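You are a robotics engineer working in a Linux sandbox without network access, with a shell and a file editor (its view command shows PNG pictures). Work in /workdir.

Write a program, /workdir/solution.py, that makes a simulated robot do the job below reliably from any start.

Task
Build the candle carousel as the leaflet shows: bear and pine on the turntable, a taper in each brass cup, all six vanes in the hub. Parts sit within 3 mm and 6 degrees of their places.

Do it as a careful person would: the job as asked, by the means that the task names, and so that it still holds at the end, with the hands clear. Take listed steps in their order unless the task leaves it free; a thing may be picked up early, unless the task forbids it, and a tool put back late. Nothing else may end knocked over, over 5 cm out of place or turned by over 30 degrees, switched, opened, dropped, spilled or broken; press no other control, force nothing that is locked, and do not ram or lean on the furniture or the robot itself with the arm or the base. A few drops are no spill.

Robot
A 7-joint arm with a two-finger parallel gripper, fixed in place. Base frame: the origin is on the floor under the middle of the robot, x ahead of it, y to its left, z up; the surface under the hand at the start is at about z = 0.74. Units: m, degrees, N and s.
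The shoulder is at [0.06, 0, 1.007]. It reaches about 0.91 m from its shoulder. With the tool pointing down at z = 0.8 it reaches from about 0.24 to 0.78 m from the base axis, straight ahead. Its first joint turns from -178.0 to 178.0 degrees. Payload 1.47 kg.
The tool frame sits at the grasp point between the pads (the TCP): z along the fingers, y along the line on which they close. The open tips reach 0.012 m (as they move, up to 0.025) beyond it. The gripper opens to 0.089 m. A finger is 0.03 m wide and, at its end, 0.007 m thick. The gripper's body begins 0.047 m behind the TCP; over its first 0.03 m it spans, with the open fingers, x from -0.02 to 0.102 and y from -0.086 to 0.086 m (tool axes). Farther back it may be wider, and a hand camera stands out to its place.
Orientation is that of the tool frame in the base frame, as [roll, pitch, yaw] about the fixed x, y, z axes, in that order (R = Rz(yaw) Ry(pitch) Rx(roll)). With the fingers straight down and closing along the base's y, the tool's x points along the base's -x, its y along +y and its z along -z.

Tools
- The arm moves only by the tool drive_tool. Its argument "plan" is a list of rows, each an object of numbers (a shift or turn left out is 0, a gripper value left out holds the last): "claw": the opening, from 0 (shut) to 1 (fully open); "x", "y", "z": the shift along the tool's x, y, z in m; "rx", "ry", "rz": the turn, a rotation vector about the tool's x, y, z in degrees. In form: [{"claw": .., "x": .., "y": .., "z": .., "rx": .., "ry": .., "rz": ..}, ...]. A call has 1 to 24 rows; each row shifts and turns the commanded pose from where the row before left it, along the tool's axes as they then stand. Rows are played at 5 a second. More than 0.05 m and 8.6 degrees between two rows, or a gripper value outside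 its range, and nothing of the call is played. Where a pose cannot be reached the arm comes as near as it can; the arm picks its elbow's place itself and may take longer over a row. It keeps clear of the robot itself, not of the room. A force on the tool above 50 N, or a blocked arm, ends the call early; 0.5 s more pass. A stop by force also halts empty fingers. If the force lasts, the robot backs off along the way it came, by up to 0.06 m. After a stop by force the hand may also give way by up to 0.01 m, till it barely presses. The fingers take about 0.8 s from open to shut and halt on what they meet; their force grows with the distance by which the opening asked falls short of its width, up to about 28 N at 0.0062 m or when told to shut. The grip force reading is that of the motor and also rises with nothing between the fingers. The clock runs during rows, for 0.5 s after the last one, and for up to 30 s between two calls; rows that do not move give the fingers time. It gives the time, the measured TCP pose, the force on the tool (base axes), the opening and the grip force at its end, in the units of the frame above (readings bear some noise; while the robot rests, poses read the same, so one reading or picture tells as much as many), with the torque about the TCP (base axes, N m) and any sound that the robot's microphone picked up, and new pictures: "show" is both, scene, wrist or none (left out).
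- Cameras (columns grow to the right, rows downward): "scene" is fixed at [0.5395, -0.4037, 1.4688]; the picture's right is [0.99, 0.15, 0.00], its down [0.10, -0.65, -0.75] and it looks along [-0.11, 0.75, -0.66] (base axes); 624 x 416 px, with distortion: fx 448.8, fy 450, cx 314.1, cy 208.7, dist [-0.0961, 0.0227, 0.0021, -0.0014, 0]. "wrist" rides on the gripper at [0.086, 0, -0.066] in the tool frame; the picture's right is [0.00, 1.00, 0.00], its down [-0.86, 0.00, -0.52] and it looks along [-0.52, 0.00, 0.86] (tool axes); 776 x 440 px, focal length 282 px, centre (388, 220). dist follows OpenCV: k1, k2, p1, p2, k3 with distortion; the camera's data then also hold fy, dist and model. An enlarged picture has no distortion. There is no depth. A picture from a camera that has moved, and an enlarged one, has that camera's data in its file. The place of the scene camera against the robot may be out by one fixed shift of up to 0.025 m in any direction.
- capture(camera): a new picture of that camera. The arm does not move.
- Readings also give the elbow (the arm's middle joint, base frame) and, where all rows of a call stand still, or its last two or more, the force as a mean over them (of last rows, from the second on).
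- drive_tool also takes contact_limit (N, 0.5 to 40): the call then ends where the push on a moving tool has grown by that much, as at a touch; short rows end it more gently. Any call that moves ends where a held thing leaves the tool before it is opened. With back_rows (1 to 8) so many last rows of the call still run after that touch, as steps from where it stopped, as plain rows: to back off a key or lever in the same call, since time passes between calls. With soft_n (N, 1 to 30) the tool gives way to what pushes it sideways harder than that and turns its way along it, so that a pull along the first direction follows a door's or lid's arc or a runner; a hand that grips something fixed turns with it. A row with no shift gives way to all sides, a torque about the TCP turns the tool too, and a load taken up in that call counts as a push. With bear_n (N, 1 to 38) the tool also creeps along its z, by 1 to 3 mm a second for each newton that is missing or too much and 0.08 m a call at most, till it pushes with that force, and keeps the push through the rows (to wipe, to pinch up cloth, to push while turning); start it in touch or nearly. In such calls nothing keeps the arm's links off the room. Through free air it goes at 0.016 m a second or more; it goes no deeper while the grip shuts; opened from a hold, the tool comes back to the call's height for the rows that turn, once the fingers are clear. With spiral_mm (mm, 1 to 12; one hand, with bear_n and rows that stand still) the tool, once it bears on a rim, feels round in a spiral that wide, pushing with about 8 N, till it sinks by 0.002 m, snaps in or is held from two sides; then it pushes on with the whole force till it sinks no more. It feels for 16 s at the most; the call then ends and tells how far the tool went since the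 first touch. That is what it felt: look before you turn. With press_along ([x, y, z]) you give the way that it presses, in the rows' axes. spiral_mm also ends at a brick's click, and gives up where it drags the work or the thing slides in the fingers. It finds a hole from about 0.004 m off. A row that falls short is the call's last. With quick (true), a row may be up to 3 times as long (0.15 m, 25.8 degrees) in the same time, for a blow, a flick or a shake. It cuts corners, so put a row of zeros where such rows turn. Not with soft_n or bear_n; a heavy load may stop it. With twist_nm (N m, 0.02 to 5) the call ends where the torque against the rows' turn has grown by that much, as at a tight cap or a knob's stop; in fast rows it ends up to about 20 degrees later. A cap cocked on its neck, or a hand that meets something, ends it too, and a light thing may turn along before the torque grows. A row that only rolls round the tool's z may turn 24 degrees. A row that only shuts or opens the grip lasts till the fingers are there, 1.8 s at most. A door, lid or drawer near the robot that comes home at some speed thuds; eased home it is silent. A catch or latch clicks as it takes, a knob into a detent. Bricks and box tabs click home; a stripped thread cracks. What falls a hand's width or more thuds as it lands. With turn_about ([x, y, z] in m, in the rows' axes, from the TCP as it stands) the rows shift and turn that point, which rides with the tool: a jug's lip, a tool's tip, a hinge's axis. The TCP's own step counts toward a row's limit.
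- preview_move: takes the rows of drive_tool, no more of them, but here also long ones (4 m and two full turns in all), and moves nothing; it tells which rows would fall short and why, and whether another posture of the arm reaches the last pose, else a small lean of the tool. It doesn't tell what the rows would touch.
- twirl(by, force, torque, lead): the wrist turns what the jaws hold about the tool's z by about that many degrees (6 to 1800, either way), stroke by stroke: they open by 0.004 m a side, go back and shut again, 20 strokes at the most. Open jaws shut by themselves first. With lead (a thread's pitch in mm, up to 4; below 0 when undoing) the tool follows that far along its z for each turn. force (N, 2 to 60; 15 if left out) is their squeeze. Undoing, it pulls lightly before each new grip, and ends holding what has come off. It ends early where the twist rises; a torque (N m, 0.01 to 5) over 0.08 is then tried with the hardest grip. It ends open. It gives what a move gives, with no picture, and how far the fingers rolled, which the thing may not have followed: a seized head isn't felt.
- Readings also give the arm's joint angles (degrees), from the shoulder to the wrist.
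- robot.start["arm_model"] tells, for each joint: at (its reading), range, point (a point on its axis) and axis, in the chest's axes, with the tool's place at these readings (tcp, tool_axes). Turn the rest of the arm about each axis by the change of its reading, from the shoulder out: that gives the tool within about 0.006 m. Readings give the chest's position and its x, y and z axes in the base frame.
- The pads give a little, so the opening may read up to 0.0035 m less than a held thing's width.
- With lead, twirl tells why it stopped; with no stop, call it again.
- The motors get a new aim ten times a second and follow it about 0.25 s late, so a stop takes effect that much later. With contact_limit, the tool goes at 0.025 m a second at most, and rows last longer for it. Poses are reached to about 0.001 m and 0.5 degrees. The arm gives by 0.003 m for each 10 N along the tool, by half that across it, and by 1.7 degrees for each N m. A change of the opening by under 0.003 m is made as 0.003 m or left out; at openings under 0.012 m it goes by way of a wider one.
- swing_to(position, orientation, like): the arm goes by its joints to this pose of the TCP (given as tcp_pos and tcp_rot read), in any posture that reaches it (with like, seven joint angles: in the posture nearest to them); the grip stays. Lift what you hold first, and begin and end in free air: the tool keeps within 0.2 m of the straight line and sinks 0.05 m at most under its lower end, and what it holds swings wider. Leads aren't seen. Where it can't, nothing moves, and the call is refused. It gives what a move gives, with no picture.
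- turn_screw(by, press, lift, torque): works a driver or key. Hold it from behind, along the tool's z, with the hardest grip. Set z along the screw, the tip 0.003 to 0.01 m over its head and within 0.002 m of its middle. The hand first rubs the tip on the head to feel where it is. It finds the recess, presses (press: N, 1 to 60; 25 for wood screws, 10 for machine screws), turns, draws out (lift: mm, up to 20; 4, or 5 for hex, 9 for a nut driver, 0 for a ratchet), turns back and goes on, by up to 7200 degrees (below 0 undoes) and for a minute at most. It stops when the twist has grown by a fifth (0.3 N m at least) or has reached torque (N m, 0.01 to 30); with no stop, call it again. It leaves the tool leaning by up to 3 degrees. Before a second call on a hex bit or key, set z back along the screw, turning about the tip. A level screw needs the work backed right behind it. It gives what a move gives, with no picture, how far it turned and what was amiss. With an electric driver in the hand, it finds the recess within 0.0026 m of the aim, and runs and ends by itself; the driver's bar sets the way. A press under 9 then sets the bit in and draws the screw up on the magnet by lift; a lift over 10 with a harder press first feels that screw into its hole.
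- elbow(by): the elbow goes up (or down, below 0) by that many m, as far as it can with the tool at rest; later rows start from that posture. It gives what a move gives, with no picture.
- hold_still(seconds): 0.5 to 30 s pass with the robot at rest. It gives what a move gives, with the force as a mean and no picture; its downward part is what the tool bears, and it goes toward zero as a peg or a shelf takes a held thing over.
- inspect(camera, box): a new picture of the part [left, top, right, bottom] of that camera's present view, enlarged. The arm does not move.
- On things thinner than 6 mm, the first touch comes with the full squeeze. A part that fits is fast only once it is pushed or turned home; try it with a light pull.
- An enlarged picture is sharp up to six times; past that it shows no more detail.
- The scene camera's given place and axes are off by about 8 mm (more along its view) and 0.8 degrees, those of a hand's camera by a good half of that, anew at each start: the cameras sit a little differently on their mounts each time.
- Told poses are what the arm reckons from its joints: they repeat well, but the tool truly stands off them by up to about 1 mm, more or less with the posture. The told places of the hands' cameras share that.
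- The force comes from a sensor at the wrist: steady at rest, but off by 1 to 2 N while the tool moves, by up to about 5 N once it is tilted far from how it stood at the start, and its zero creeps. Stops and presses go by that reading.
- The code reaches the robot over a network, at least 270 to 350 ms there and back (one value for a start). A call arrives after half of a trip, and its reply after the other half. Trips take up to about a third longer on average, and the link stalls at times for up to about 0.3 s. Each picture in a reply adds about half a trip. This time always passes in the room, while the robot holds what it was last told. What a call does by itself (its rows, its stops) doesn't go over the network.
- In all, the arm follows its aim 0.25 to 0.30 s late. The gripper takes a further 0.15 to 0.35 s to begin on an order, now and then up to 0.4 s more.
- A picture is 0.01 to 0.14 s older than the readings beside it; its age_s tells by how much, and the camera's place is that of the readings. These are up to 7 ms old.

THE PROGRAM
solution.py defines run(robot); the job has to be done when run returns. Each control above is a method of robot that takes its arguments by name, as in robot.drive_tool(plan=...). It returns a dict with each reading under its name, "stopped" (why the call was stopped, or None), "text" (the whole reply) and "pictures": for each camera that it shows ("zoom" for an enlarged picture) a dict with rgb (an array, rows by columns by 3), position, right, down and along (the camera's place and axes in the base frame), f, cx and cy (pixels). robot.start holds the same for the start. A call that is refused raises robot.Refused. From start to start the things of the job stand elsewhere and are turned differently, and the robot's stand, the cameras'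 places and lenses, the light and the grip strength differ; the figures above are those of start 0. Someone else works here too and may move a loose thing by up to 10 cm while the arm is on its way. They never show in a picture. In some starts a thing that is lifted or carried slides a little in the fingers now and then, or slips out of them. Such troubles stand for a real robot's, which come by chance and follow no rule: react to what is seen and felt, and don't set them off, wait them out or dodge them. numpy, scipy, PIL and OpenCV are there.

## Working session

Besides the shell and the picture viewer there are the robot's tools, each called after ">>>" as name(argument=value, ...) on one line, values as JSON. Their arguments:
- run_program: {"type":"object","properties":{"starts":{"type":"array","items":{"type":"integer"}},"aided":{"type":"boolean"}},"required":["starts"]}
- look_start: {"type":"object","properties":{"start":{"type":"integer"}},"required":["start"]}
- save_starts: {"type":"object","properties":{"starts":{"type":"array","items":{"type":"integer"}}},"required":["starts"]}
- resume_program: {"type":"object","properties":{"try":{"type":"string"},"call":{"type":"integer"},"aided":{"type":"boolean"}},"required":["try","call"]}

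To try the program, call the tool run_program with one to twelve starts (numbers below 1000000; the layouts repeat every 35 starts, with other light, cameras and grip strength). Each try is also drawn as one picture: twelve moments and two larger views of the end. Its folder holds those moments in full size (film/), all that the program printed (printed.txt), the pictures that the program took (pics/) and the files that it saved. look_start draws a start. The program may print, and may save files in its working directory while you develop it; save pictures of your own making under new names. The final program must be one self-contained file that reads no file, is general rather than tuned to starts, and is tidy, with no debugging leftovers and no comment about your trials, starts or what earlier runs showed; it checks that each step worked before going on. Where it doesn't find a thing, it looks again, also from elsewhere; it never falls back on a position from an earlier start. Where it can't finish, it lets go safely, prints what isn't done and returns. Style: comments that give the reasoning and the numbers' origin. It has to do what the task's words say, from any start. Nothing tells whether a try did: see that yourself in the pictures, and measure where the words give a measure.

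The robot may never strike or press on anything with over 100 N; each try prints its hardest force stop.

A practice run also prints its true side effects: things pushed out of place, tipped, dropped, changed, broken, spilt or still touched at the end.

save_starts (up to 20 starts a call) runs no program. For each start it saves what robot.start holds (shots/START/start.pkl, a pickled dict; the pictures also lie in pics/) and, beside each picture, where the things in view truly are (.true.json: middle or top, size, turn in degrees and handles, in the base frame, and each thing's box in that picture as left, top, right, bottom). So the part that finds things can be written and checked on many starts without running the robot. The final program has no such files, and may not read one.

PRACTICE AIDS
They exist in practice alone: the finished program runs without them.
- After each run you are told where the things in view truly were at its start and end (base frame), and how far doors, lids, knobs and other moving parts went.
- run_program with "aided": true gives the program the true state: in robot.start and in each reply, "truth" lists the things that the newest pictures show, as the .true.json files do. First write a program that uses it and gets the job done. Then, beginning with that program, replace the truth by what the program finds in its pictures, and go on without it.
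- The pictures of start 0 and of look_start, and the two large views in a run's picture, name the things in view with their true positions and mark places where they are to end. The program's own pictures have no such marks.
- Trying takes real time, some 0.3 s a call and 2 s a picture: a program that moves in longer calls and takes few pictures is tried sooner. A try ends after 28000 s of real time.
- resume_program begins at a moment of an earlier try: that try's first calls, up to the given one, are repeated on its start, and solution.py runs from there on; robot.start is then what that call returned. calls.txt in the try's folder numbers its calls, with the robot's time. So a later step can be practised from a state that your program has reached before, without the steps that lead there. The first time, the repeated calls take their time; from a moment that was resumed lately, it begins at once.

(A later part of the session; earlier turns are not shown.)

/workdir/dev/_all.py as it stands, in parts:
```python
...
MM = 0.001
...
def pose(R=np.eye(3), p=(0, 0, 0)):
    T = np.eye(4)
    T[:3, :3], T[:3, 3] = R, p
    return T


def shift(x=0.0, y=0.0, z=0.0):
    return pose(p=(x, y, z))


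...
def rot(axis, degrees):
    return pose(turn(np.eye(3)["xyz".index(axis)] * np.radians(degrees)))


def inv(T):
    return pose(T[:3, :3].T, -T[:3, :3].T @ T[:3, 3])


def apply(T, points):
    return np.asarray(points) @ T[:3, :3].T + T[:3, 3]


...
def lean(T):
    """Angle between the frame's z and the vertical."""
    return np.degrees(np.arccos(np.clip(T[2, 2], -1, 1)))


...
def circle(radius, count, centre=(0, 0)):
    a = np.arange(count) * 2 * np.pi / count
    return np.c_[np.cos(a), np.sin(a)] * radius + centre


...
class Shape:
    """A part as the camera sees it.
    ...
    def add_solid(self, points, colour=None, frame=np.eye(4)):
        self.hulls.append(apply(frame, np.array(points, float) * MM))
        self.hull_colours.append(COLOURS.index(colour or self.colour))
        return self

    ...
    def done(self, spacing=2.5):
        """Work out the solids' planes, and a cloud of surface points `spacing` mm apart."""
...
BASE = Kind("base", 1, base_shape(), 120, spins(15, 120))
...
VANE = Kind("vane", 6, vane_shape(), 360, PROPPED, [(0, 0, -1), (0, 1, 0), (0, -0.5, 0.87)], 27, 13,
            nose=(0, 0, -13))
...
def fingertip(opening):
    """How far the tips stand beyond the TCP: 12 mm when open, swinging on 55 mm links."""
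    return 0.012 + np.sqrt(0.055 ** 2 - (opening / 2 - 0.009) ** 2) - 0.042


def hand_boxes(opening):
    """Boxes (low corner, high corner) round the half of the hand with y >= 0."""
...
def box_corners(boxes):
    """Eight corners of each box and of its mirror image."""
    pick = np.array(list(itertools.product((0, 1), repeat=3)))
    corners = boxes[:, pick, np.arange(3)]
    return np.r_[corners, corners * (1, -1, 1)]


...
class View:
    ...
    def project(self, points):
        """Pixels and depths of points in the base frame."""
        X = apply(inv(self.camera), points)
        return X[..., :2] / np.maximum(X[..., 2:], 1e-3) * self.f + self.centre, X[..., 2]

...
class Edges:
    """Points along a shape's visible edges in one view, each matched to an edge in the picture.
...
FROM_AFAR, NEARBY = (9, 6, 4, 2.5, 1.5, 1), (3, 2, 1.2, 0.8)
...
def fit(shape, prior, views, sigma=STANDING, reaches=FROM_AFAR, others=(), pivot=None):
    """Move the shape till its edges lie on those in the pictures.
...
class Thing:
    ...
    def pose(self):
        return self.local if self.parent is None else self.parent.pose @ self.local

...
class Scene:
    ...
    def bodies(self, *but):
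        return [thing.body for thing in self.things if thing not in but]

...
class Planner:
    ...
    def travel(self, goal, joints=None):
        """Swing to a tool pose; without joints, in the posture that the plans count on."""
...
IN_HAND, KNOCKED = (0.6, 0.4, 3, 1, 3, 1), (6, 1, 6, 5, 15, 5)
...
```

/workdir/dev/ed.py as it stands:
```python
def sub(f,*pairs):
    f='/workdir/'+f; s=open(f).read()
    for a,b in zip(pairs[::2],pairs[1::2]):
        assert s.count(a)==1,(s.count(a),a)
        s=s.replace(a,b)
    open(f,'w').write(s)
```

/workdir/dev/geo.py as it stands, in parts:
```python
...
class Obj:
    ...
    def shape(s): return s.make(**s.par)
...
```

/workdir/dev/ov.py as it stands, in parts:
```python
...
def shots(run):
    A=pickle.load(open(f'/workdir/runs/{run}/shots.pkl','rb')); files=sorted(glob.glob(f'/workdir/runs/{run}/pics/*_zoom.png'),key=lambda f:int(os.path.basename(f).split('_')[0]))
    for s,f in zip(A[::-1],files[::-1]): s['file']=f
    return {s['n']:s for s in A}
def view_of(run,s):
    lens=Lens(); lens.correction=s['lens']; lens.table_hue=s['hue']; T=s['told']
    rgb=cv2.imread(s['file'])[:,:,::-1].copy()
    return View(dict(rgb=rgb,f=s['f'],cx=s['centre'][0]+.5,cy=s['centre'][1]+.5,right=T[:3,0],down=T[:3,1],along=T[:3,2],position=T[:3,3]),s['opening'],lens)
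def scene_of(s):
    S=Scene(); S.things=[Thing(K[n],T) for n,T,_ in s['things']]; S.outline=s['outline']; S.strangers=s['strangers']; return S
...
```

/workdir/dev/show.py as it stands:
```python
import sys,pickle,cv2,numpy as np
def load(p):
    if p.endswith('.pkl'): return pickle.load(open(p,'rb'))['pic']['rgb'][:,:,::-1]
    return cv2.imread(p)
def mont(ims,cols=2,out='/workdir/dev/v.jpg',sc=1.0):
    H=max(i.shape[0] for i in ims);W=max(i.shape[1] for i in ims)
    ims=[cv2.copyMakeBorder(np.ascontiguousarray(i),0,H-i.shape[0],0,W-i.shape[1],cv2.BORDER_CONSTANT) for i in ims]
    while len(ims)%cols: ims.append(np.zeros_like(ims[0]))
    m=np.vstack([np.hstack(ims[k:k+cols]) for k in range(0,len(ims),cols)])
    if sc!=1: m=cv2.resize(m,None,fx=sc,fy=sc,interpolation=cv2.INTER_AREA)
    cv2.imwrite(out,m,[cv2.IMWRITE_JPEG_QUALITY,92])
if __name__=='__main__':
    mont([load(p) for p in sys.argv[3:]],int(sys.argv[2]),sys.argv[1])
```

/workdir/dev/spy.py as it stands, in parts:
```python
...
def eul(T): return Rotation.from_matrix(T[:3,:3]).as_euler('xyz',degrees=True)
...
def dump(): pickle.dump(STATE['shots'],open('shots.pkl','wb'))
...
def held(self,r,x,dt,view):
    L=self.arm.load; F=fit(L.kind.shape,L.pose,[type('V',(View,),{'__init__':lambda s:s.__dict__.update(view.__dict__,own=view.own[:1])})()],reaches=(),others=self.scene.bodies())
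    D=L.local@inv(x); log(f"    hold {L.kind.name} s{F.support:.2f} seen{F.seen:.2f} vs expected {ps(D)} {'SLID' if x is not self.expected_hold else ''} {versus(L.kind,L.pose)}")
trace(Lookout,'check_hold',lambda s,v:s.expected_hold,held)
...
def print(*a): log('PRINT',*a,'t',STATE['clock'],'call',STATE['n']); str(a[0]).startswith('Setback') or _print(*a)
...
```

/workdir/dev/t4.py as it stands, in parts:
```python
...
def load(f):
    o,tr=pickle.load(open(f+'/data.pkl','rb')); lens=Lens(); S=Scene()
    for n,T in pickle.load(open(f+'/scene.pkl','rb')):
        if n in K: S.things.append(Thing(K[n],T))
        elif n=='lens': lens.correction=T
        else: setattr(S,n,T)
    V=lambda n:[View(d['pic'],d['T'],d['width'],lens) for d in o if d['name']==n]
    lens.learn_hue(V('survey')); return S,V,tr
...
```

```bash
cd /workdir && grep -v '^      #' runs/019_start114/log.txt | awk '/^STEP vane/{n++} n>=1 && n<=8' | grep -E 'STEP|lowered|PRINT|put_down|study|take|hold' | sed -e 's/  */ /g' -e 's/\.0\([],]\)/\1/g' -e 's/, /,/g' -e 's/vs expected//'| cut -c1-130 | tail -62;  grep -v '^      #' runs/019_start114/log.txt | grep plan | tail -3
```

```text
 hold vane s0.64 seen0.47  [-0,-0.1,-0.6] [0.2,-1,-0.1] TRUTH d[-0.5 -0.4 -0.1] yaw -0 tilt 1/2
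 hold vane s0.60 seen0.47  [0,-0.1,-0.6] [0.3,-0.8,-0.1] TRUTH d[-1.1 -0.5 0.3] yaw -0 tilt 1/2
 lowered: touched False short [0.3 0.4 2.4]
STEP vane t 740.3 call 395
 study vane [574.7,187.5,752.9] [-29.1,4.2,167.3]
 refit vane holder s0.72 seen1.8/4 moved [-0.7 -0.1 0. ] 0.0deg TRUTH d[-0.5 -0.2 -0. ] yaw 0 tilt 0/0 0.1s
 take
 hold vane s0.60 seen0.48  [0.1,0,0.3] [-0,-0.1,-0.2] TRUTH d[-0.7 -0.5 -0.1] yaw -0 tilt 31/30
 hold vane s0.62 seen0.48  [0.1,-0,0.3] [0,-0.2,0] TRUTH d[-1. -0.5 -0.1] yaw -0 tilt 5/4
 hold vane s0.59 seen0.47  [-0,-0,0.9] [0,-0.7,0.1] TRUTH d[-1.1 -0.7 -0.3] yaw -0 tilt 6/4
 hold vane s0.64 seen0.48  [0.1,-0,0.2] [-0,0,-0.1] TRUTH d[-0.3 -0.2 0.5] yaw 0 tilt 4/3
 lowered: touched False short [0. 0.3 0.5]
STEP vane t 807.8 call 429
 study vane [618.7,256,753.4] [-32.1,9,124]
 refit vane holder s0.79 seen2.7/4 moved [ 0. -0.3 -0.1] 0.0deg TRUTH d[-0.5 -0.5 -0.1] yaw 0 tilt 0/0 0.1s
 take
 hold vane s0.63 seen0.48  [0,-0,0.1] [-0,-0.2,0.1] TRUTH d[-0.5 -0.5 0.7] yaw 0 tilt 33/32
 hold vane s0.65 seen0.48  [0,-0,0.1] [-0,-0.2,0.1] TRUTH d[-0.4 -0. 0.7] yaw -0 tilt 5/5
 hold vane s0.67 seen0.48  [0,-0,0.2] [-0,-0.3,0.1] TRUTH d[-0.4 0. 0.5] yaw -0 tilt 5/5
 hold vane s0.68 seen0.48  [0.1,-0,0.2] [0,-0.4,0] TRUTH d[-0.7 -0.6 -0.1] yaw 0 tilt 5/5
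 lowered: touched False short [ 0.4 -0.1 0.3]
STEP vane t 877.5 call 463
 study vane [159,777.5,752.9] [-32.2,8.9,122.4]
 take
 hold vane s0.68 seen0.49  [0,-0,0.2] [-0,0.1,0] TRUTH d[-0.3 -1.2 -0.1] yaw -1 tilt 33/32
 hold vane s0.64 seen0.49  [0.1,-0.1,1] [0,-0.7,0.1] TRUTH d[-0.8 -0.5 0.2] yaw -0 tilt 1/2
 hold vane s0.61 seen0.50  [0.1,-0,0.4] [0,-0.1,-0] TRUTH d[-1. -0.1 0.4] yaw -0 tilt 1/2
 hold vane s0.66 seen0.50  [0.1,-0.1,0.4] [0,-0.2,0] TRUTH d[-1.1 0.1 0.8] yaw -0 tilt 0/1
 lowered: touched False short [0.3 0.3 1.7]
STEP vane t 942.1 call 491
 study vane [390.3,122.7,757] [-26.9,11.1,-8.1]
 refit vane holder s0.70 seen1.9/4 moved [0.3 0.8 0.1] 0.0deg TRUTH d[-0.2 0.3 -0. ] yaw 0 tilt 0/0 0.1s
 take
 hold vane s0.59 seen0.47  [0,-0.1,0.5] [0.2,0.5,-0] TRUTH d[-0.8 -0.5 -1.2] yaw -1 tilt 23/21
 hold vane s0.60 seen0.48  [0.1,-0,0.4] [0,0.2,-0] TRUTH d[-1.2 -0.5 -0.8] yaw -0 tilt 0/3
 hold vane s0.66 seen0.47  [0.1,-0,0.2] [0,0.1,-0.1] TRUTH d[-1.1 -0.5 -0.3] yaw -0 tilt 0/3
 hold vane s0.62 seen0.47  [0.1,-0,0.3] [0.1,0.2,-0.1] TRUTH d[-0.3 0.1 -0.6] yaw -0 tilt 0/2
 lowered: touched True short [0.2 0.7 3.2]
STEP vane t 1002.5 call 522
 study vane [232.1,298.9,752.7] [-32.5,7.3,-53.2]
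 take
PRINT Setback: there is no free way for the arm. t 1031.8 call 532
 study pine [353.2,398.9,773.8] [-0.1,-0.1,43.1]
 refit vane holder s0.77 seen1.0/5 moved [-0.2 -0.5 0. ] 0.2deg TRUTH d[-1. -0.6 -0.1] yaw -0 tilt 0/0 0.1s
 refit vane holder s0.73 seen2.1/10 moved [-0.4 -0.4 0.2] 0.2deg TRUTH d[-1.4 -1. 0.1] yaw -0 tilt 0/0 0.1s
 refit vane holder s0.76 seen2.8/10 moved [-0. -0.2 0.4] 0.0deg TRUTH d[ 242.8 -248.9 0.4] yaw -176 tilt 0/0 0.1s
STEP vane t 1097.7 call 570
 study vane [232.6,299.4,755.8] [-30,9.8,-53.6]
 take
PRINT Setback: there is no free way for the arm. t 1131.0 call 581
 study pine [353.1,398.5,773.6] [-0,-0.1,43.4]
 refit vane holder s0.74 seen0.9/5 moved [ 0.4 0.5 -0. ] 0.0deg TRUTH d[-1. -0.5 0.1] yaw -0 tilt 0/0 0.1s
 refit vane holder s0.75 seen2.4/9 moved [0.2 0. 0.1] 0.1deg TRUTH d[-0.8 -0.5 0.2] yaw -0 tilt 0/0 0.1s
 refit vane holder s0.85 seen3.0/9 moved [-0.2 -0.2 0.1] 0.0deg TRUTH d[ 242.6 -249.1 0.5] yaw -176 tilt 0/0 0.1s
STEP vane t 1195.7 call 618
 study vane [231.5,298,752.5] [-30.4,6.9,-52.8]
 take
PRINT Setback: there is no free way for the arm. t 1225.4 call 629
 study pine [352.8,398.8,773.6] [-0.3,0.1,43.5]
 refit vane holder s0.78 seen1.0/5 moved [-0.2 -0.1 -0. ] 0.1deg TRUTH d[-1. -0.5 0.2] yaw -0 tilt 0/0 0.1s
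 refit vane holder s0.77 seen2.5/10 moved [-0.3 -0.2 0. ] 0.0deg TRUTH d[-1.3 -0.7 0.2] yaw -0 tilt 0/0 0.1s
 refit vane holder s0.82 seen3.4/10 moved [-0. 0.2 0. ] 0.0deg TRUTH d[ 242.6 -249. 0.5] yaw -176 tilt 0/0 0.1s
    plan vane cost 18.6 6.0s grasp [12.5, -17.9, 18.1] [120.8, 15.2, 156.2] w14.3 TABLE [49.5, 561.6, 765.4] [-38.7, 14.8, -3.9]
    plan vane cost 16.2 7.9s grasp [8.5, -15.0, 21.5] [132.4, 19.7, 159.7] w13.9 TABLE [74.9, 604.8, 752.5] [-32.0, 8.7, -62.5]
    plan vane cost 18.3 5.7s grasp [12.5, -17.9, 18.1] [120.8, 15.2, 156.2] w14.3 TABLE [49.5, 561.6, 765.4] [-38.7, 14.8, -3.9]
```

```bash
cd /workdir
sed -n 1,330p src/50_vision.py
```

```text
# ---------------------------------------------------------------------------
# Pictures, and fitting a shape's edges to them
# ---------------------------------------------------------------------------

# Each colour's range in log(red / green), log(blue / green) and log(green), counted from the
# table's own green: that takes out the camera's colour cast and most of its exposure.
HUES = {"table": ((-0.13, 0.16), (-0.15, 0.10), (-1.6, 0.8)),
        "wood": ((0.22, 0.75), (-0.52, 0.00), (-1.6, 9)),
        "red": ((0.50, 9), (-0.05, 9), (-9, 9)),
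        "amber": ((0.10, 1.10), (-9, -0.45), (-9, 9)),
        "green": ((-9, -0.13), (-9, 0.2), (-9, 0.2)),
        "black": ((0.08, 0.44), (0.00, 0.60), (-9, -0.05)),
        "white": ((0.10, 0.33), (0.07, 0.32), (0.0, 9)),
        "steel": ((-9, 9), (-9, 9), (-9, 9))}
# These show no edge against the black fingers.
DARK = [COLOURS.index("green"), COLOURS.index("black")]
HUE_RANGES = np.array([HUES[name] for name in COLOURS], np.float32)


def hues(rgb):
    logs = np.log(np.maximum(rgb, 0) + np.float32(6))
    return np.stack([logs[..., 0] - logs[..., 1], logs[..., 2] - logs[..., 1], logs[..., 1]], -1)


class Lens:
    """What is learnt about the hand camera: its true seat, and how it shows the table."""

    def __init__(self):
        self.correction, self.table_hue = np.eye(4), np.zeros(3, np.float32)

    def learn_hue(self, views):
        samples = np.vstack([hues(view.blurred(1.0)[::4, ::4]).reshape(-1, 3) for view in views])
        self.table_hue = np.median(samples[(samples[:, :2] < -0.05).all(1)], axis=0)

    def likeness(self, rgb, colour):
        """From 0 to 1: how well the pixels match the colour (an index, or one for each row)."""
        hue, ranges = hues(rgb) - self.table_hue, HUE_RANGES[colour]
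        inside = np.minimum(hue - ranges[..., 0], ranges[..., 1] - hue) / (0.08, 0.08, 0.3)
        return np.clip(inside.min(-1) + 0.5, 0, 1).astype(np.float32)


@functools.lru_cache(64)
def hand_shape(opening_mm):
    """The part of the hand that its camera can see, a little enlarged away from the grip."""
    boxes = hand_boxes(opening_mm * MM)[:6] + MM * np.array([(-0.7, 0, 0), (0.7, 0.7, 0.7)])
    boxes[:, 0, 2] = np.maximum(boxes[:, 0, 2], -70 * MM)
    shape = Shape("black")
    for corners in box_corners(boxes):
        shape.add_solid(corners / MM)
    return shape.done(0)


def hidden(points, eye, bodies):
    behind = np.zeros(len(points), bool)
    for shape, T in bodies:
        behind |= shape.hides(apply(inv(T), points), apply(inv(T), eye))
    return behind


class View:
    """One picture of the hand camera. own holds the (shape, pose) of the hand and its load."""

    def __init__(self, picture, opening, lens):
        self.rgb, self.f, self.lens = picture["rgb"], picture["f"], lens
        self.centre = np.array([picture["cx"], picture["cy"]]) - 0.5
        self.size = np.array(self.rgb.shape[1::-1])
        axes = np.transpose([picture["right"], picture["down"], picture["along"]])
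        self.told = pose(Rotation.from_matrix(axes).as_matrix(), picture["position"])
        self.tool = self.told @ inv(MOUNT)
        self.own = [(hand_shape(round(opening / MM * 2) / 2), self.tool)]
        self.cache = {}

    @property
    def camera(self):
        return self.told @ self.lens.correction

    def project(self, points):
        """Pixels and depths of points in the base frame."""
        X = apply(inv(self.camera), points)
        return X[..., :2] / np.maximum(X[..., 2:], 1e-3) * self.f + self.centre, X[..., 2]

    def shows(self, points, border=3):
        pixels, depth = self.project(points)
        return (depth > 0.02) & ((pixels > border) & (pixels < self.size - 1 - border)).all(-1)

    def blurred(self, sigma):
        """Blurred by the nearest power of two; kept as bytes to spare memory."""
        sigma = 2.0 ** round(np.log2(sigma))
        if sigma not in self.cache:
            self.cache[sigma] = cv2.GaussianBlur(self.rgb, (0, 0), 0.8 * sigma)
        return self.cache[sigma].astype(np.float32)

    def colour_map(self, colour):
        if colour not in self.cache:
            likeness = self.lens.likeness(self.blurred(1.0), COLOURS.index(colour))
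            self.cache[colour] = (255 * likeness).astype(np.uint8)
        return self.cache[colour]

    def cover(self, bodies):
        """A mask of the pixels that these (shape, pose) pairs take up."""
        mask = np.zeros(self.size[::-1], np.uint8)
        for shape, T in bodies:
            for hull in shape.hulls:
                pixels, depth = self.project(apply(T, hull))
                if depth.min() > 0.005:
                    cv2.fillConvexPoly(mask, cv2.convexHull(pixels.round().astype(np.int32)), 1)
        return cv2.dilate(mask, np.ones((3, 3), np.uint8))

    def beside_fingers(self, points):
        """Which points show within 5 mm of the fingers, which are 110 mm from the camera."""
        if not len(points):
            return np.zeros(0, bool)
        if "fingers" not in self.cache:
            away = cv2.distanceTransform(1 - self.cover(self.own[:1]), cv2.DIST_L2, 3)
            self.cache["fingers"] = away < self.f * 5 / 110
        return self.cache["fingers"][tuple(self.project(points)[0][:, ::-1].round().astype(int).T)]

    def lines(self, bodies):
        """Sharp edges other than those of the hand and of these (shape, pose) pairs: for each
        of their pixels, that pixel and one a step along the edge (homogeneous)."""
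        logs = np.log(self.blurred(1.0) + 20)
        dx, dy = (cv2.Sobel(logs, -1, *order) for order in ((1, 0), (0, 1)))
        # An edge starts at a step of a fifth in brightness, and goes on down to a tenth.
        marks = cv2.Canny((1000 * dx).astype(np.int16), (1000 * dy).astype(np.int16), 300, 600,
                          L2gradient=True)
        marks[cv2.dilate(self.cover(self.own), np.ones((5, 5))) > 0] = 0
        for shape, T in bodies:
            pixels, depth = self.project(apply(T, shape.edges[:, :6].reshape(-1, 2, 3)))
            cv2.polylines(marks, pixels[depth.min(1) > 0.02].round().astype(np.int32), False, 0, 3)
        rows, columns = np.nonzero(marks)
        normal = np.angle(((dx + 1j * dy)[rows, columns] ** 2).sum(1)) / 2
        pixels = np.c_[columns, rows, np.ones(len(rows))]
        return np.stack([pixels, pixels + np.c_[-np.sin(normal), np.cos(normal), 0 * rows]], 1)

    def hidden(self, points, bodies):
        """Which points lie behind the hand or behind these (shape, pose) pairs."""
        return hidden(points, self.camera[:3, 3], [*self.own, *bodies])


class Edges:
    """Points along a shape's visible edges in one view, each matched to an edge in the picture.

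    offset is how far (m, at the point's depth) the picture's edge lies along the normal.
    """

    def __init__(self, shape, T, view, reach, others=(), most=260):
        self.view = view
        self.sample(shape, T, others, most)
        self.count = len(self.points)
        if self.count:
            self.match(reach)

    def sample(self, shape, T, others, most):
        view, E = self.view, shape.edges
        eye = apply(inv(T), view.camera[:3, 3])
        sight = unit(eye - E[:, :3])
        facing = np.c_[(sight * E[:, 6:9]).sum(1), (sight * E[:, 9:12]).sum(1)]
        (a, depth), (b, far_depth) = (view.project(apply(T, E[:, k:k + 3])) for k in (0, 3))
        outline = (facing[:, 0] > 0) != (facing[:, 1] > 0)
        # A crease counts only where both its faces are some pixels wide.
        crease = (E[:, 14] == 0) & ((facing * E[:, 12:14]).min(1) * view.f > 3.5 * depth)
        framed = ((np.maximum(a, b) > 0) & (np.minimum(a, b) < view.size)).all(1)
        length = np.linalg.norm(b - a, axis=1) * ((outline | crease) & framed)
        ends = np.cumsum(length * (np.minimum(depth, far_depth) > 0.02))
        spacing = max(3.0, ends[-1] / most)
        along = np.arange(spacing / 2, ends[-1], spacing)
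        e = np.searchsorted(ends, along)
        own = E[e, 3:6] + (E[e, :3] - E[e, 3:6]) * ((ends[e] - along) / length[e])[:, None]
        points = apply(T, own)
        keep = view.shows(points) & ~shape.hides(own, eye)
        keep[keep] = ~view.hidden(points[keep], others)
        dark = keep & np.isin(E[e, 15], DARK)
        keep[dark] = ~view.beside_fingers(points[dark])
        e, self.points = e[keep], points[keep]
        self.pixels, self.depth = view.project(self.points)
        self.outline, self.colour = outline[e], E[e, 15].astype(int)
        normal = unit(b - a)[e][:, ::-1] * (1, -1)
        outward = view.project(apply(T, own[keep] + MM * (E[e, 6:9] + E[e, 9:12])))[0] - self.pixels
        self.normal = np.where((normal * outward).sum(1, keepdims=True) < 0, -normal, normal)
        self.share = keep.sum() / max(len(keep), 1)

    def match(self, reach):
        view, rows = self.view, np.arange(self.count)
        scale = self.depth / view.f
        reach = max(reach / np.median(scale), 2.0)
        step = max(0.5, reach / 10)
        ruler, image = np.arange(-16, 17) * step, view.blurred(max(step, 1.0))
        profile = 0
        for aside in (-1.5, 0, 1.5):
            start = self.pixels + self.normal[:, ::-1] * (1, -1) * aside * max(step, 1.0)
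            grid = (start[:, None] + self.normal[:, None] * ruler[:, None]).astype(np.float32)
            profile = profile + cv2.remap(image, grid[..., 0], grid[..., 1], cv2.INTER_CUBIC,
                                          borderMode=cv2.BORDER_REPLICATE) / 3
        slope = np.linalg.norm(profile[:, 4:-2] - profile[:, 2:-4], axis=2)
        before, middle, after = slope[:, :-2], slope[:, 1:-1], slope[:, 2:]
        contrast = middle / min(step, 1.0) / (profile[:, 4:-4].mean(2) + 30)
        strength = contrast ** 2 / (contrast ** 2 + 0.07 ** 2)
        # An outline is best where the part's colour ends; a crease has that colour on both sides.
        own = view.lens.likeness(profile, self.colour[:, None])
        inner, outer = (own[:, :-8] + own[:, 1:-7]) / 2, (own[:, 8:] + own[:, 7:-1]) / 2
        fitting = inner * np.where(self.outline[:, None], 1 - 0.6 * outer, 0.4 + 0.6 * outer)
        merit = ((middle > before) & (middle >= after)) * strength * (0.15 + fitting)
        merit *= np.exp(-0.5 * (ruler[4:-4] / (0.7 * reach)) ** 2)
        best = merit.argmax(1)
        a, b, c = before[rows, best], middle[rows, best], after[rows, best]
        peak = np.clip(0.5 * (a - c) / np.minimum(a - 2 * b + c, -1e-6), -0.5, 0.5)
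        self.offset = (ruler[4:-4][best] + peak * step) * scale
        self.quality = (merit.max(1) > 0) * strength[rows, best] * (0.3 + 0.7 * inner[rows, best])
        self.importance = np.where(self.outline, 1.0, 0.4)
        # What a view can be off by: the model's sizes, the camera's seat, a part of a pixel.
        self.noise = 0.15 * MM + 0.0015 * np.median(self.depth) + 0.3 * np.median(scale)

    def gradient(self):
        """How the offset's aim changes as a point moves (base frame)."""
        slant = (self.normal * (self.pixels - self.view.centre)).sum(1) / self.view.f
        return np.c_[self.normal, -slant] @ self.view.camera[:3, :3].T

    def weight(self):
        """The errors within a view go together, so it counts as a dozen measurements at most."""
        return self.quality * self.importance * 12 / max(self.count, 40) / self.noise ** 2

    def support(self):
        """How much of the edges is borne out by the picture, and how much there is in all."""
        close = np.exp(-0.5 * (self.offset / (0.7 * self.noise)) ** 2)
        part = self.importance * self.share / self.count
        return np.array([(part * close * self.quality).sum(), part.sum()])


def robust_step(J, offset, weight, noise, reach, stiffness, pull):
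    """Least squares with a prior; offsets far from the bulk count less in each round."""
    step = np.zeros(J.shape[1])
    for width in (1.0, 0.7, 0.5, 0.35, 0.25):
        misfit = (offset - J @ step) / np.maximum(width * reach, 0.6 * noise)
        w = weight / (1 + misfit ** 2) ** 2
        step = np.linalg.solve(J.T @ (J * w[:, None]) + stiffness,
                               J.T @ (w * offset) + stiffness @ pull)
    return step


def stiffness_of(sigma, pivot=np.eye(4)):
    """The prior's weights from its spreads, three in mm and three in degrees. These hold at
    and along the pivot, a frame that is given from the thing's origin."""
    spread = np.r_[np.array(sigma[:3]) * MM, np.radians(sigma[3:])]
    carry = np.eye(6)
    carry[:3, 3:] = np.cross(np.eye(3), pivot[:3, 3]).T
    carry = np.kron(np.eye(2), pivot[:3, :3].T) @ carry
    return carry.T @ np.diag(spread ** -2.0) @ carry


def offset_to(T, goal):
    return np.r_[goal[:3, 3] - T[:3, 3], turn_vector(goal[:3, :3] @ T[:3, :3].T)]


# Spreads of a pose's prior: shifts in mm, turns in degrees.
STANDING = (15, 15, 0.6, 0.15, 0.15, 25)
ON_END = (15, 15, 5, 3, 3, 25)
FREE = (15, 15, 12, 30, 30, 30)
IN_SEAT = (2, 2, 2, 3, 3, 4)
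UNMOVED = (0.5, 0.5, 0.5, 0.3, 0.3, 0.3)
# How far (mm) edges are looked for in each round of a fit.
FROM_AFAR, NEARBY = (9, 6, 4, 2.5, 1.5, 1), (3, 2, 1.2, 0.8)

Fit = collections.namedtuple("Fit", "pose support seen")


def fit(shape, prior, views, sigma=STANDING, reaches=FROM_AFAR, others=(), pivot=None):
    """Move the shape till its edges lie on those in the pictures.

    support is the share of its edges that the pictures bear out; seen counts the views,
    each by the share of the edges that it shows.
    """
    T = prior
    stiffness = stiffness_of(sigma, np.eye(4) if pivot is None else shift(*-T[:3, 3]) @ pivot)
    for reach in (*reaches, None):
        found = [Edges(shape, T, view, (reach or 1) * MM, others) for view in views]
        found = [edges for edges in found if edges.count >= 6]
        if not found:
            return Fit(T, 0.0, 0.0)
        if reach is None:
            borne_out, total = sum(edges.support() for edges in found)
            return Fit(T, borne_out / total, sum(edges.share for edges in found))
        G = np.vstack([edges.gradient() for edges in found])
        arm = np.vstack([edges.points for edges in found]) - T[:3, 3]
        T = nudge(T, robust_step(
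            np.c_[G, np.cross(arm, G)], np.concatenate([edges.offset for edges in found]),
            np.concatenate([edges.weight() for edges in found]),
            np.concatenate([np.full(edges.count, edges.noise) for edges in found]),
            reach * MM, stiffness, offset_to(T, prior)))


def calibrate(lens, shape, T, views, others=(), reaches=(12, 12, *FROM_AFAR)):
    """Fit the camera's seat together with a standing thing of known size; gives its pose.

    The seat is given as off by about 5 mm and half a degree. Views with the hand turned
    differently tell it from the thing's place.
    """
    stiffness = stiffness_of(STANDING)
    stiffness = np.block([[stiffness, 0 * stiffness],
                          [0 * stiffness, stiffness_of((6, 6, 6, 0.8, 0.8, 0.8))]])
    prior = T
    for reach in (*reaches, 1):
        found = [Edges(shape, T, view, reach * MM, others, 500) for view in views]
        found = [edges for edges in found if edges.count >= 6]
        if not found:
            break
        rows = []
        for edges in found:
            G, camera = edges.gradient(), edges.view.camera
            seen = G @ camera[:3, :3]
            rows.append(np.c_[G, np.cross(edges.points - T[:3, 3], G), -seen,
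                              -np.cross(apply(inv(camera), edges.points), seen)])
        step = robust_step(
            np.vstack(rows), np.concatenate([edges.offset for edges in found]),
            np.concatenate([4 * edges.weight() for edges in found]),
            np.concatenate([np.full(edges.count, edges.noise) for edges in found]), reach * MM,
            stiffness, np.r_[offset_to(T, prior), -offset_to(np.eye(4), lens.correction)])
        T, lens.correction = nudge(T, step[:6]), lens.correction @ nudge(np.eye(4), step[6:])
    return T


# ---------------------------------------------------------------------------
# Searching the table for a kind of thing
# ---------------------------------------------------------------------------

CELL, STOREY = 3 * MM, 6 * MM


def beyond(outline, points):
```

```bash
cd /workdir && cat > dev/h1.py <<'EOF'
# dataset of held-part pictures
from ov import *
import re
D=[]
for run in sorted(os.listdir('/workdir/runs')):
    if run[:3] not in sys.argv[1:]: continue
    A=shots(run); hold=0; last=None
    for n,s in sorted(A.items()):
        if not s['load']: last=None; continue
        if last is None: hold+=1; first=s['load'][2]
        last=n
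        D.append(dict(s,run=run,hold=hold,first=first))
pickle.dump(D,open('held.pkl','wb'))
import collections; print(collections.Counter(d['load'][0] for d in D), len({(d['run'],d['hold']) for d in D if d['load'][0]=='vane'}))
EOF
dev/py h1.py 018 019
cat > dev/h2.py <<'EOF'
from ov import *
D=[d for d in pickle.load(open('held.pkl','rb')) if d['load'][0]=='vane']
rng=np.random.default_rng(int(sys.argv[1])); ims=[]
for d in rng.choice([d for d in D if inv(d['first'])[0,0]<0],8,replace=False):
    v=view_of(d['run'],d); T=v.tool@d['load'][2]
    px=v.project(apply(T,VANE.shape.corners))[0]; c=(px.min(0)+px.max(0))/2; h=np.ptp(px[:,1])*.6
    im=v.rgb[:,:,::-1].copy(); M=np.array([[300/h,0,95-c[0]*300/h],[0,300/h,300-c[1]*300/h]])
    im=cv2.warpAffine(im,M,(190,600),flags=cv2.INTER_CUBIC)
    v.own=[]; e=Edges(VANE.shape,T,v,.001)
    for p in e.pixels@M[:,:2].T+M[:,2]: cv2.circle(im,(int(p[0]*16),int(p[1]*16)),10,(255,0,255),-1,cv2.LINE_AA,4)
    ims.append(im)
mont(ims,8,'v.jpg')
EOF
dev/py h2.py 0
```

```text
Counter({'vane': 319, 'taper': 212, 'turntable': 128, 'pine': 96, 'bear': 90, 'hub': 44}) 83
```

View /workdir/dev/v.jpg

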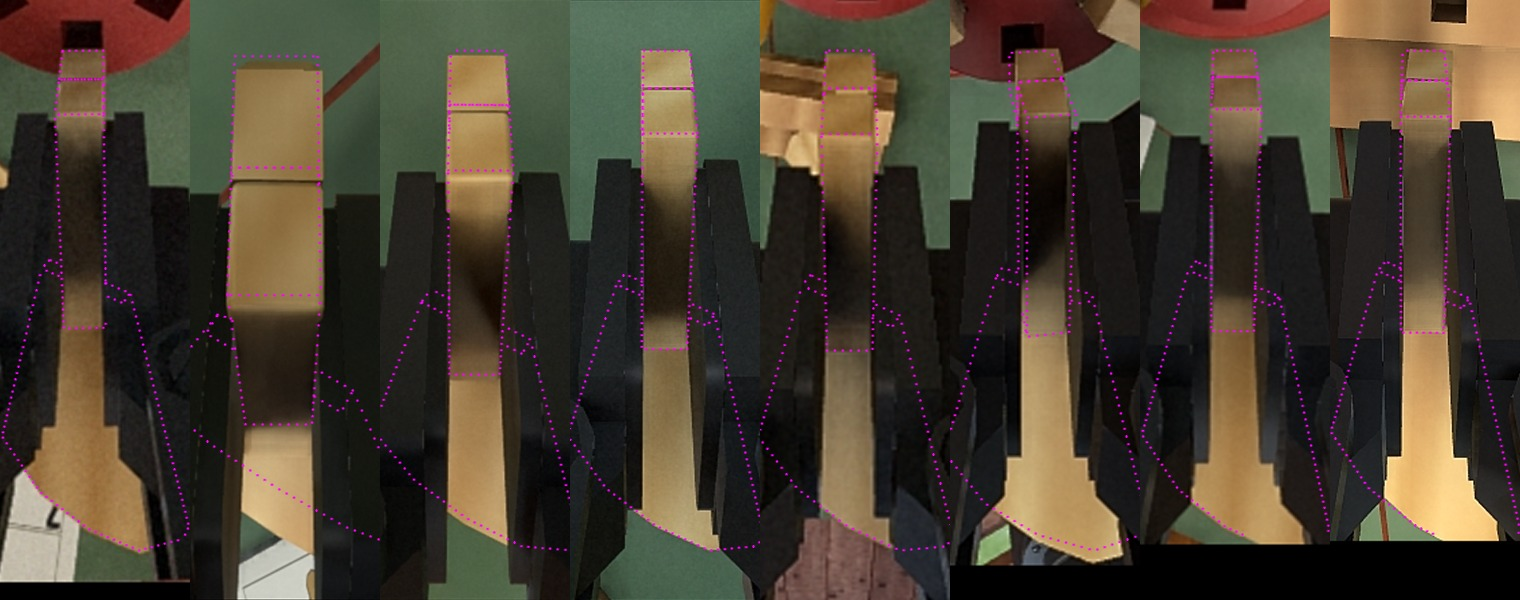

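```bash
cd /workdir && cat dev/ed.py; cat > dev/h3.py <<'EOF'
from ov import *
import lib
@functools.lru_cache(64)
def open_hand(opening_mm):
    boxes = hand_boxes(opening_mm * MM)[:6] + MM * np.array([(-0.7, 0, 0), (0.7, 0.7, 0.7)])
    boxes[:, 0, 2] = np.maximum(boxes[:, 0, 2], -70 * MM)
    boxes[3:5, 0, 1] = min(opening_mm / 2, 8) * MM
    shape = Shape("black")
    for corners in box_corners(boxes):
        shape.add_solid(corners / MM)
    return shape.done(0)
def truth_of(d,name,c):
    t=[t for t in d['truth'] if name in t['name']]
    return min(t,key=lambda t:np.linalg.norm(c-t['centre'])) if t else None
def load(kind='vane'):
    D=[d for d in pickle.load(open('held.pkl','rb')) if d['load'][0]==kind]
    ALL=pickle.load(open('held.pkl','rb')); off={}
    for run in {d['run'] for d in D}:
        o=[]
        for d in ALL:
            if d['run']==run:
                T=[T for n,T,_ in d['things'] if n=='base'][0]; c=apply(T,BASE.shape.centre); t=truth_of(d,'base',c)
                if t: o.append(c-t['centre'])
        off[run]=np.median(o,0)
    for d in D: d['off']=off[d['run']]
    return D
def est(d,v,others,variant,kind=VANE):
    tool=v.tool; expected=tool@d['first']; shape=kind.shape
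    plumb = tool @ rot("y", np.degrees(np.arctan2(-tool[2, 0], -tool[2, 2])))
    if variant>0: v.own=[(open_hand(round(d['opening']/MM*2)/2),tool)]
    F=lambda T,sig,reach=NEARBY: fit(shape,T,[v],sig,reach,others,plumb)
    if variant<2: return max((F(shift(*sag*MM*plumb[:3,2])@expected,IN_HAND) for sag in (0,3,6)),key=merit)
    if variant==2: return max((F(shift(*sag*MM*plumb[:3,2])@expected,(1.5,.4,3,3,5,1)) for sag in (0,3,6)),key=merit)
    if variant==3: return F(expected,(1.5,.4,3,3,5,1),(6,4,2.5,1.5,1,.8))
    if variant==4: return max((F(shift(*sag*MM*plumb[:3,2])@expected,(1,.4,3,3,5,1),(4,2.5,1.5,1,.8)) for sag in (0,4)),key=merit)
if __name__=='__main__':
    D=load(); R={int(k):[] for k in sys.argv[1:]}
    for d in D:
        v=view_of(d['run'],d); others=scene_of(d).bodies(); own=v.own
        for k in R:
            v.own=list(own); v.cache.pop('fingers',None); f=est(d,v,others,k); c=apply(f.pose,VANE.shape.centre); t=truth_of(d,'carousel vane',c)
            if t is None or np.linalg.norm(c-t['centre'])>.03: continue
            R[k].append(dict(run=d['run'],n=d['n'],hold=d['hold'],fwd=inv(d['first'])[0,0]<0,s=f.support,seen=f.seen,e=f.pose[:3,:3].T@(c-t['centre']-d['off'])*1e3,tilt=lean(f.pose)-t['tilt'],local=inv(v.tool)@f.pose,first=d['first']))
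    for k,r in R.items():
        pickle.dump(r,open(f'h3_{k}.pkl','wb'))
        for fwd in (True,False):
            q=[x for x in r if x['fwd']==fwd]; e=np.array([x['e'] for x in q]); ti=np.array([x['tilt'] for x in q])
            sc=[]
            for key in {(x['run'],x['hold']) for x in q}:
                N=np.array([apply(x['local'],VANE.nose) for x in q if (x['run'],x['hold'])==key])*1e3
                if len(N)>2: sc+=list(np.linalg.norm(N-np.median(N,0),axis=1))
            print(k,'fwd' if fwd else 'rev',len(q),'s %.2f'%np.median([x['s'] for x in q]),'bias',np.median(e,0),'|e| p50/90/98',np.percentile(np.abs(e-np.median(e,0)),(50,90,98),axis=0).T.round(1).tolist(),'tilt',np.percentile(np.abs(ti),(50,90,98)),'nose scatter',np.percentile(sc,(50,90,98)))
EOF
cd dev && (time ./py h3.py 0 1 2 3 4) 2>&1 | grep -v '^$' | head -14
```

```text
def sub(f,*pairs):
    f='/workdir/'+f; s=open(f).read()
    for a,b in zip(pairs[::2],pairs[1::2]):
        assert s.count(a)==1,(s.count(a),a)
        s=s.replace(a,b)
    open(f,'w').write(s)
0 fwd 267 s 0.62 bias [ 0.   0.  -0.6] |e| p50/90/98 [[0.4, 1.3, 2.0], [0.3, 0.9, 1.2], [0.7, 3.4, 5.6]] tilt [0.9 3.7 6.3] nose scatter [0.3 1.9 5.2]
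0 rev 52 s 0.77 bias [ 0.2 -0.1 -0.1] |e| p50/90/98 [[0.2, 0.4, 1.1], [0.4, 0.7, 0.8], [0.3, 0.8, 1.1]] tilt [0.7 1.  2. ] nose scatter [0.1 0.7 1.8]
1 fwd 267 s 0.63 bias [ 0.2  0.  -0.6] |e| p50/90/98 [[0.4, 1.3, 2.1], [0.3, 0.8, 1.2], [0.6, 2.3, 4.2]] tilt [0.8 3.6 6.3] nose scatter [0.2 1.8 4. ]
1 rev 52 s 0.77 bias [ 0.2 -0.1 -0.1] |e| p50/90/98 [[0.2, 0.4, 1.1], [0.4, 0.7, 0.8], [0.3, 0.8, 1.1]] tilt [0.7 1.  2. ] nose scatter [0.1 0.7 1.8]
2 fwd 267 s 0.66 bias [ 0.1 -0.  -0.4] |e| p50/90/98 [[0.4, 1.4, 2.0], [0.3, 0.9, 1.2], [0.5, 2.0, 4.2]] tilt [0.7 3.4 5.5] nose scatter [0.2 1.9 5. ]
2 rev 52 s 0.79 bias [ 0.2 -0.  -0.1] |e| p50/90/98 [[0.3, 0.5, 1.0], [0.4, 0.7, 0.8], [0.3, 0.7, 1.0]] tilt [0.4 0.7 0.8] nose scatter [0.1 0.3 1.6]
3 fwd 267 s 0.66 bias [ 0.  -0.  -0.3] |e| p50/90/98 [[0.4, 1.3, 2.1], [0.3, 0.9, 1.2], [0.4, 1.3, 2.0]] tilt [0.7 2.8 5.4] nose scatter [0.2 0.7 2. ]
3 rev 52 s 0.79 bias [ 0.2 -0.  -0.1] |e| p50/90/98 [[0.3, 0.4, 1.1], [0.4, 0.8, 0.8], [0.2, 0.6, 0.7]] tilt [0.4 0.7 0.8] nose scatter [0.1 0.3 1.5]
4 fwd 267 s 0.65 bias [ 0.1 -0.  -0.5] |e| p50/90/98 [[0.4, 1.5, 2.3], [0.3, 0.9, 1.2], [0.5, 2.2, 3.7]] tilt [0.7 3.3 5.5] nose scatter [0.2 2.2 3.7]
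4 rev 52 s 0.79 bias [ 0.2 -0.  -0.1] |e| p50/90/98 [[0.3, 0.5, 1.0], [0.4, 0.7, 0.8], [0.3, 0.8, 1.7]] tilt [0.4 0.8 1. ] nose scatter [0.1 0.4 2.7]
real	1m21.227s
user	1m21.524s
sys	0m0.275s
```

```bash
cd /workdir && cat > dev/h4.py <<'EOF'
from h3 import *
D={(d['run'],d['n']):d for d in load()}; r=[x for x in pickle.load(open(f'h3_{sys.argv[1]}.pkl','rb')) if x['fwd']]
r.sort(key=lambda x:-max(abs(x['tilt'])/3,np.abs(x['e']).max()/1.5)); seen=set(); ims=[]
for x in r:
    if (x['run'],x['hold']) in seen: continue
    seen.add((x['run'],x['hold'])); d=D[x['run'],x['n']]
    v=view_of(d['run'],d); T=v.tool@x['local']; C=inv(x['first'])@x['local']
    print(x['run'],x['n'],'s%.2f'%x['s'],'e',x['e'],'tilt %.1f/%.0f'%(lean(T),lean(T)-x['tilt']),'w%.1f'%(d['opening']*1e3),'grasp',inv(x['first'])[:3,3]*1e3,'change',C[:3,3]*1e3,eul(C))
    px=v.project(apply(T,VANE.shape.corners))[0]; c=(px.min(0)+px.max(0))/2; h=np.ptp(px[:,1])*.55
    im=v.rgb[:,:,::-1].copy(); M=np.array([[380/h,0,95-c[0]*380/h],[0,380/h,380-c[1]*380/h]])
    im=cv2.warpAffine(im,M,(190,760),flags=cv2.INTER_CUBIC)
    v.own=[(open_hand(round(d['opening']/MM*2)/2),v.tool)]; e=Edges(VANE.shape,T,v,.001)
    for p in e.pixels@M[:,:2].T+M[:,2]: cv2.circle(im,(int(p[0]*16),int(p[1]*16)),10,(255,0,255),-1,cv2.LINE_AA,4)
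    ims.append(im)
    if len(ims)==8: break
mont(ims,8,'v.jpg')
EOF
dev/py h4.py 3
```

```text
019_start135 603 s0.56 e [-0.5 -0.9 -0.2] tilt 41.7/35 w8.3 grasp [13.4  0.  30. ] change [-0.5 -0.5 -0.9] [-1.1  0.3 -0.3]
019_start109 591 s0.47 e [-1.2  0.3  1.4] tilt 1.5/8 w8.4 grasp [20.3  0.  30.3] change [ 0.4 -1.   0.6] [-1.6  0.1  0.2]
019_start135 625 s0.54 e [ 0.7 -0.9 -0.4] tilt 41.5/36 w8.3 grasp [13.7  0.  30.7] change [-0.2 -0.5 -0.7] [-0.9 -0.2 -0.2]
018_start63 614 s0.58 e [-2.6 -0.7  1.7] tilt 5.1/4 w8.0 grasp [18.7  0.  30.6] change [-2.4  0.3  1.6] [ 0.5  5.2 -0. ]
019_start135 691 s0.50 e [-0.1 -0.7 -0.6] tilt 41.0/36 w8.3 grasp [13.9  0.  30.8] change [ 0.1  0.1 -0.4] [ 0.1 -0.4 -0.2]
019_start135 537 s0.56 e [ 0.  -1.1 -0.6] tilt 41.6/37 w8.3 grasp [13.6  0.  30.5] change [-0.1 -0.5 -0.5] [-1.  -0.5 -0.3]
019_start109 405 s0.64 e [-2.2  0.7  1.6] tilt 1.2/2 w8.1 grasp [14.   0.  29.4] change [-1.6 -0.3  1.5] [-0.5  4.1  0. ]
018_start63 527 s0.47 e [ 0.1  0.1 -1.2] tilt 39.7/44 w8.4 grasp [14.2  0.  30.6] change [-0.2 -0.5 -0.2] [-0.8  0.5  0.1]
```

View /workdir/dev/v.jpg

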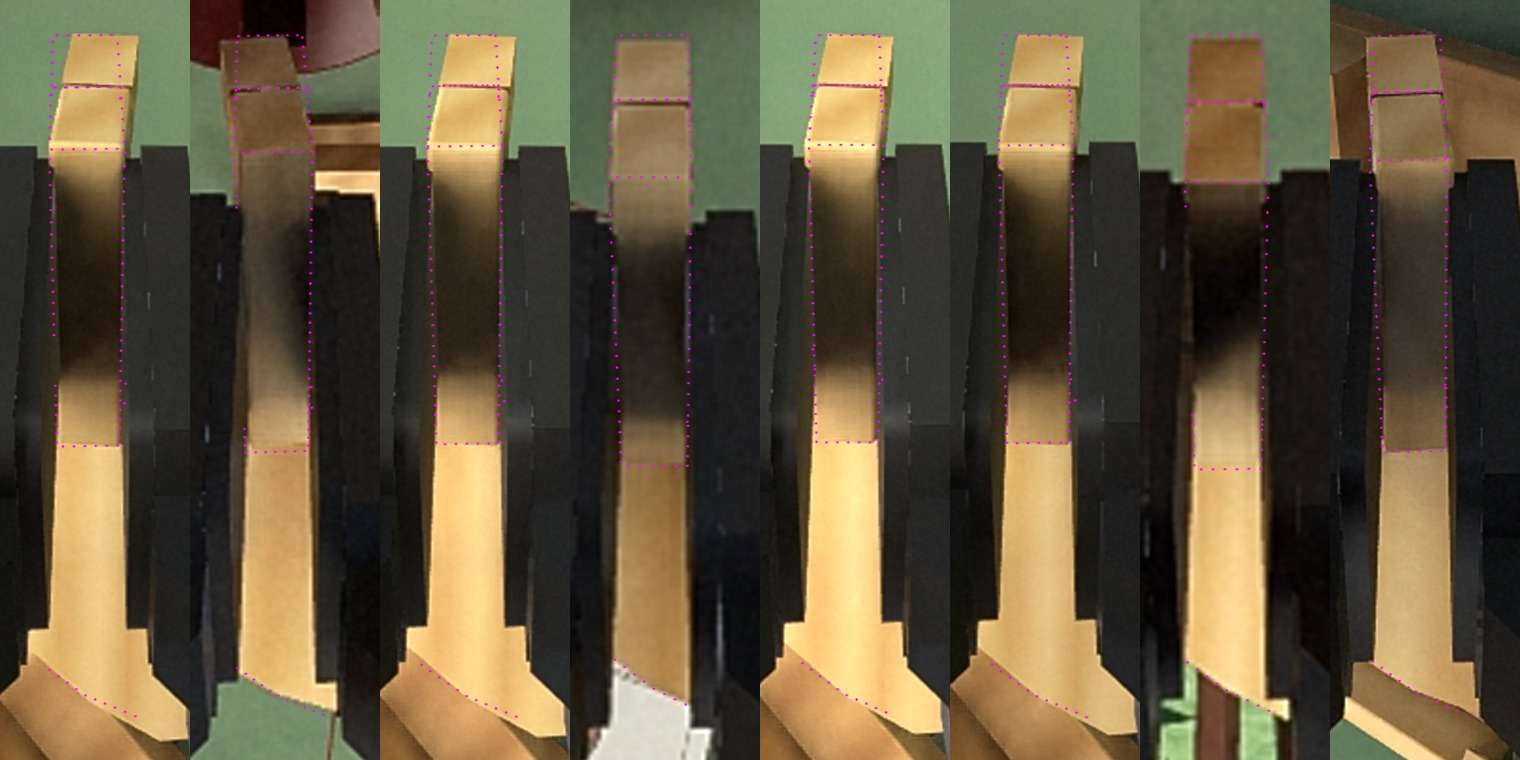

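```bash
cd /workdir/dev && ./py - <<'EOF'
from ed import sub
sub('dev/h3.py',"    if variant<2:","""    if variant>=5:
        plumb=pose(plumb[:3,:3],apply(tool,(0,0,fingertip(d['opening'])-5*MM)))
        ax=expected@shift(z=6*MM)
        starts=[ax@rot('x',r)@inv(ax)@expected for r in (0,8,-8)]
        sig={5:(1,.3,2,4,5,1),6:(.6,.3,2,4,5,1),7:(.6,.3,1.2,4,4,1),8:(.6,.3,2,3,3,.7)}[variant]
        return max((F(T,sig,(6,4,2.5,1.5,1,.8)) for T in starts[:1+2*(d['opening']>8.2*MM)]),key=merit)
    if variant<2:""")
EOF
./py h3.py 5 6 7 8
```

```text
5 fwd 267 s 0.65 bias [-0.1 -0.  -0.2] |e| p50/90/98 [[0.3, 1.0, 1.7], [0.4, 0.9, 1.2], [0.4, 1.2, 1.8]] tilt [0.6 1.3 2.4] nose scatter [0.1 0.5 1.4]
5 rev 52 s 0.77 bias [ 0.3 -0.1 -0. ] |e| p50/90/98 [[0.2, 0.4, 1.2], [0.5, 0.8, 0.8], [0.2, 0.8, 1.4]] tilt [0.6 0.8 0.9] nose scatter [0.1 0.2 1.5]
6 fwd 267 s 0.65 bias [ 0.   0.  -0.2] |e| p50/90/98 [[0.3, 1.0, 1.8], [0.4, 0.9, 1.2], [0.4, 1.2, 2.0]] tilt [0.5 1.3 2.4] nose scatter [0.1 0.6 1.4]
6 rev 52 s 0.73 bias [ 0.5 -0.1  0. ] |e| p50/90/98 [[0.2, 0.5, 1.4], [0.5, 0.8, 0.8], [0.2, 1.1, 1.4]] tilt [0.7 1.8 1.8] nose scatter [0.1 0.3 1.6]
7 fwd 267 s 0.63 bias [-0.  -0.  -0.2] |e| p50/90/98 [[0.3, 1.0, 1.7], [0.3, 0.8, 1.2], [0.4, 1.1, 1.8]] tilt [0.6 1.3 2.5] nose scatter [0.1 0.5 1.6]
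7 rev 52 s 0.73 bias [ 0.5 -0.1  0.1] |e| p50/90/98 [[0.2, 0.5, 1.4], [0.5, 0.8, 0.8], [0.3, 1.0, 1.4]] tilt [0.6 1.9 2. ] nose scatter [0.  0.3 1.4]
8 fwd 267 s 0.63 bias [ 0.  -0.  -0.2] |e| p50/90/98 [[0.4, 1.0, 1.8], [0.4, 0.8, 1.2], [0.4, 1.1, 1.9]] tilt [0.6 1.7 2.9] nose scatter [0.1 0.6 1.4]
8 rev 52 s 0.73 bias [ 0.5 -0.1  0.1] |e| p50/90/98 [[0.1, 0.5, 1.4], [0.5, 0.8, 0.8], [0.2, 1.0, 1.3]] tilt [0.6 1.7 1.8] nose scatter [0.1 0.3 1.3]
```

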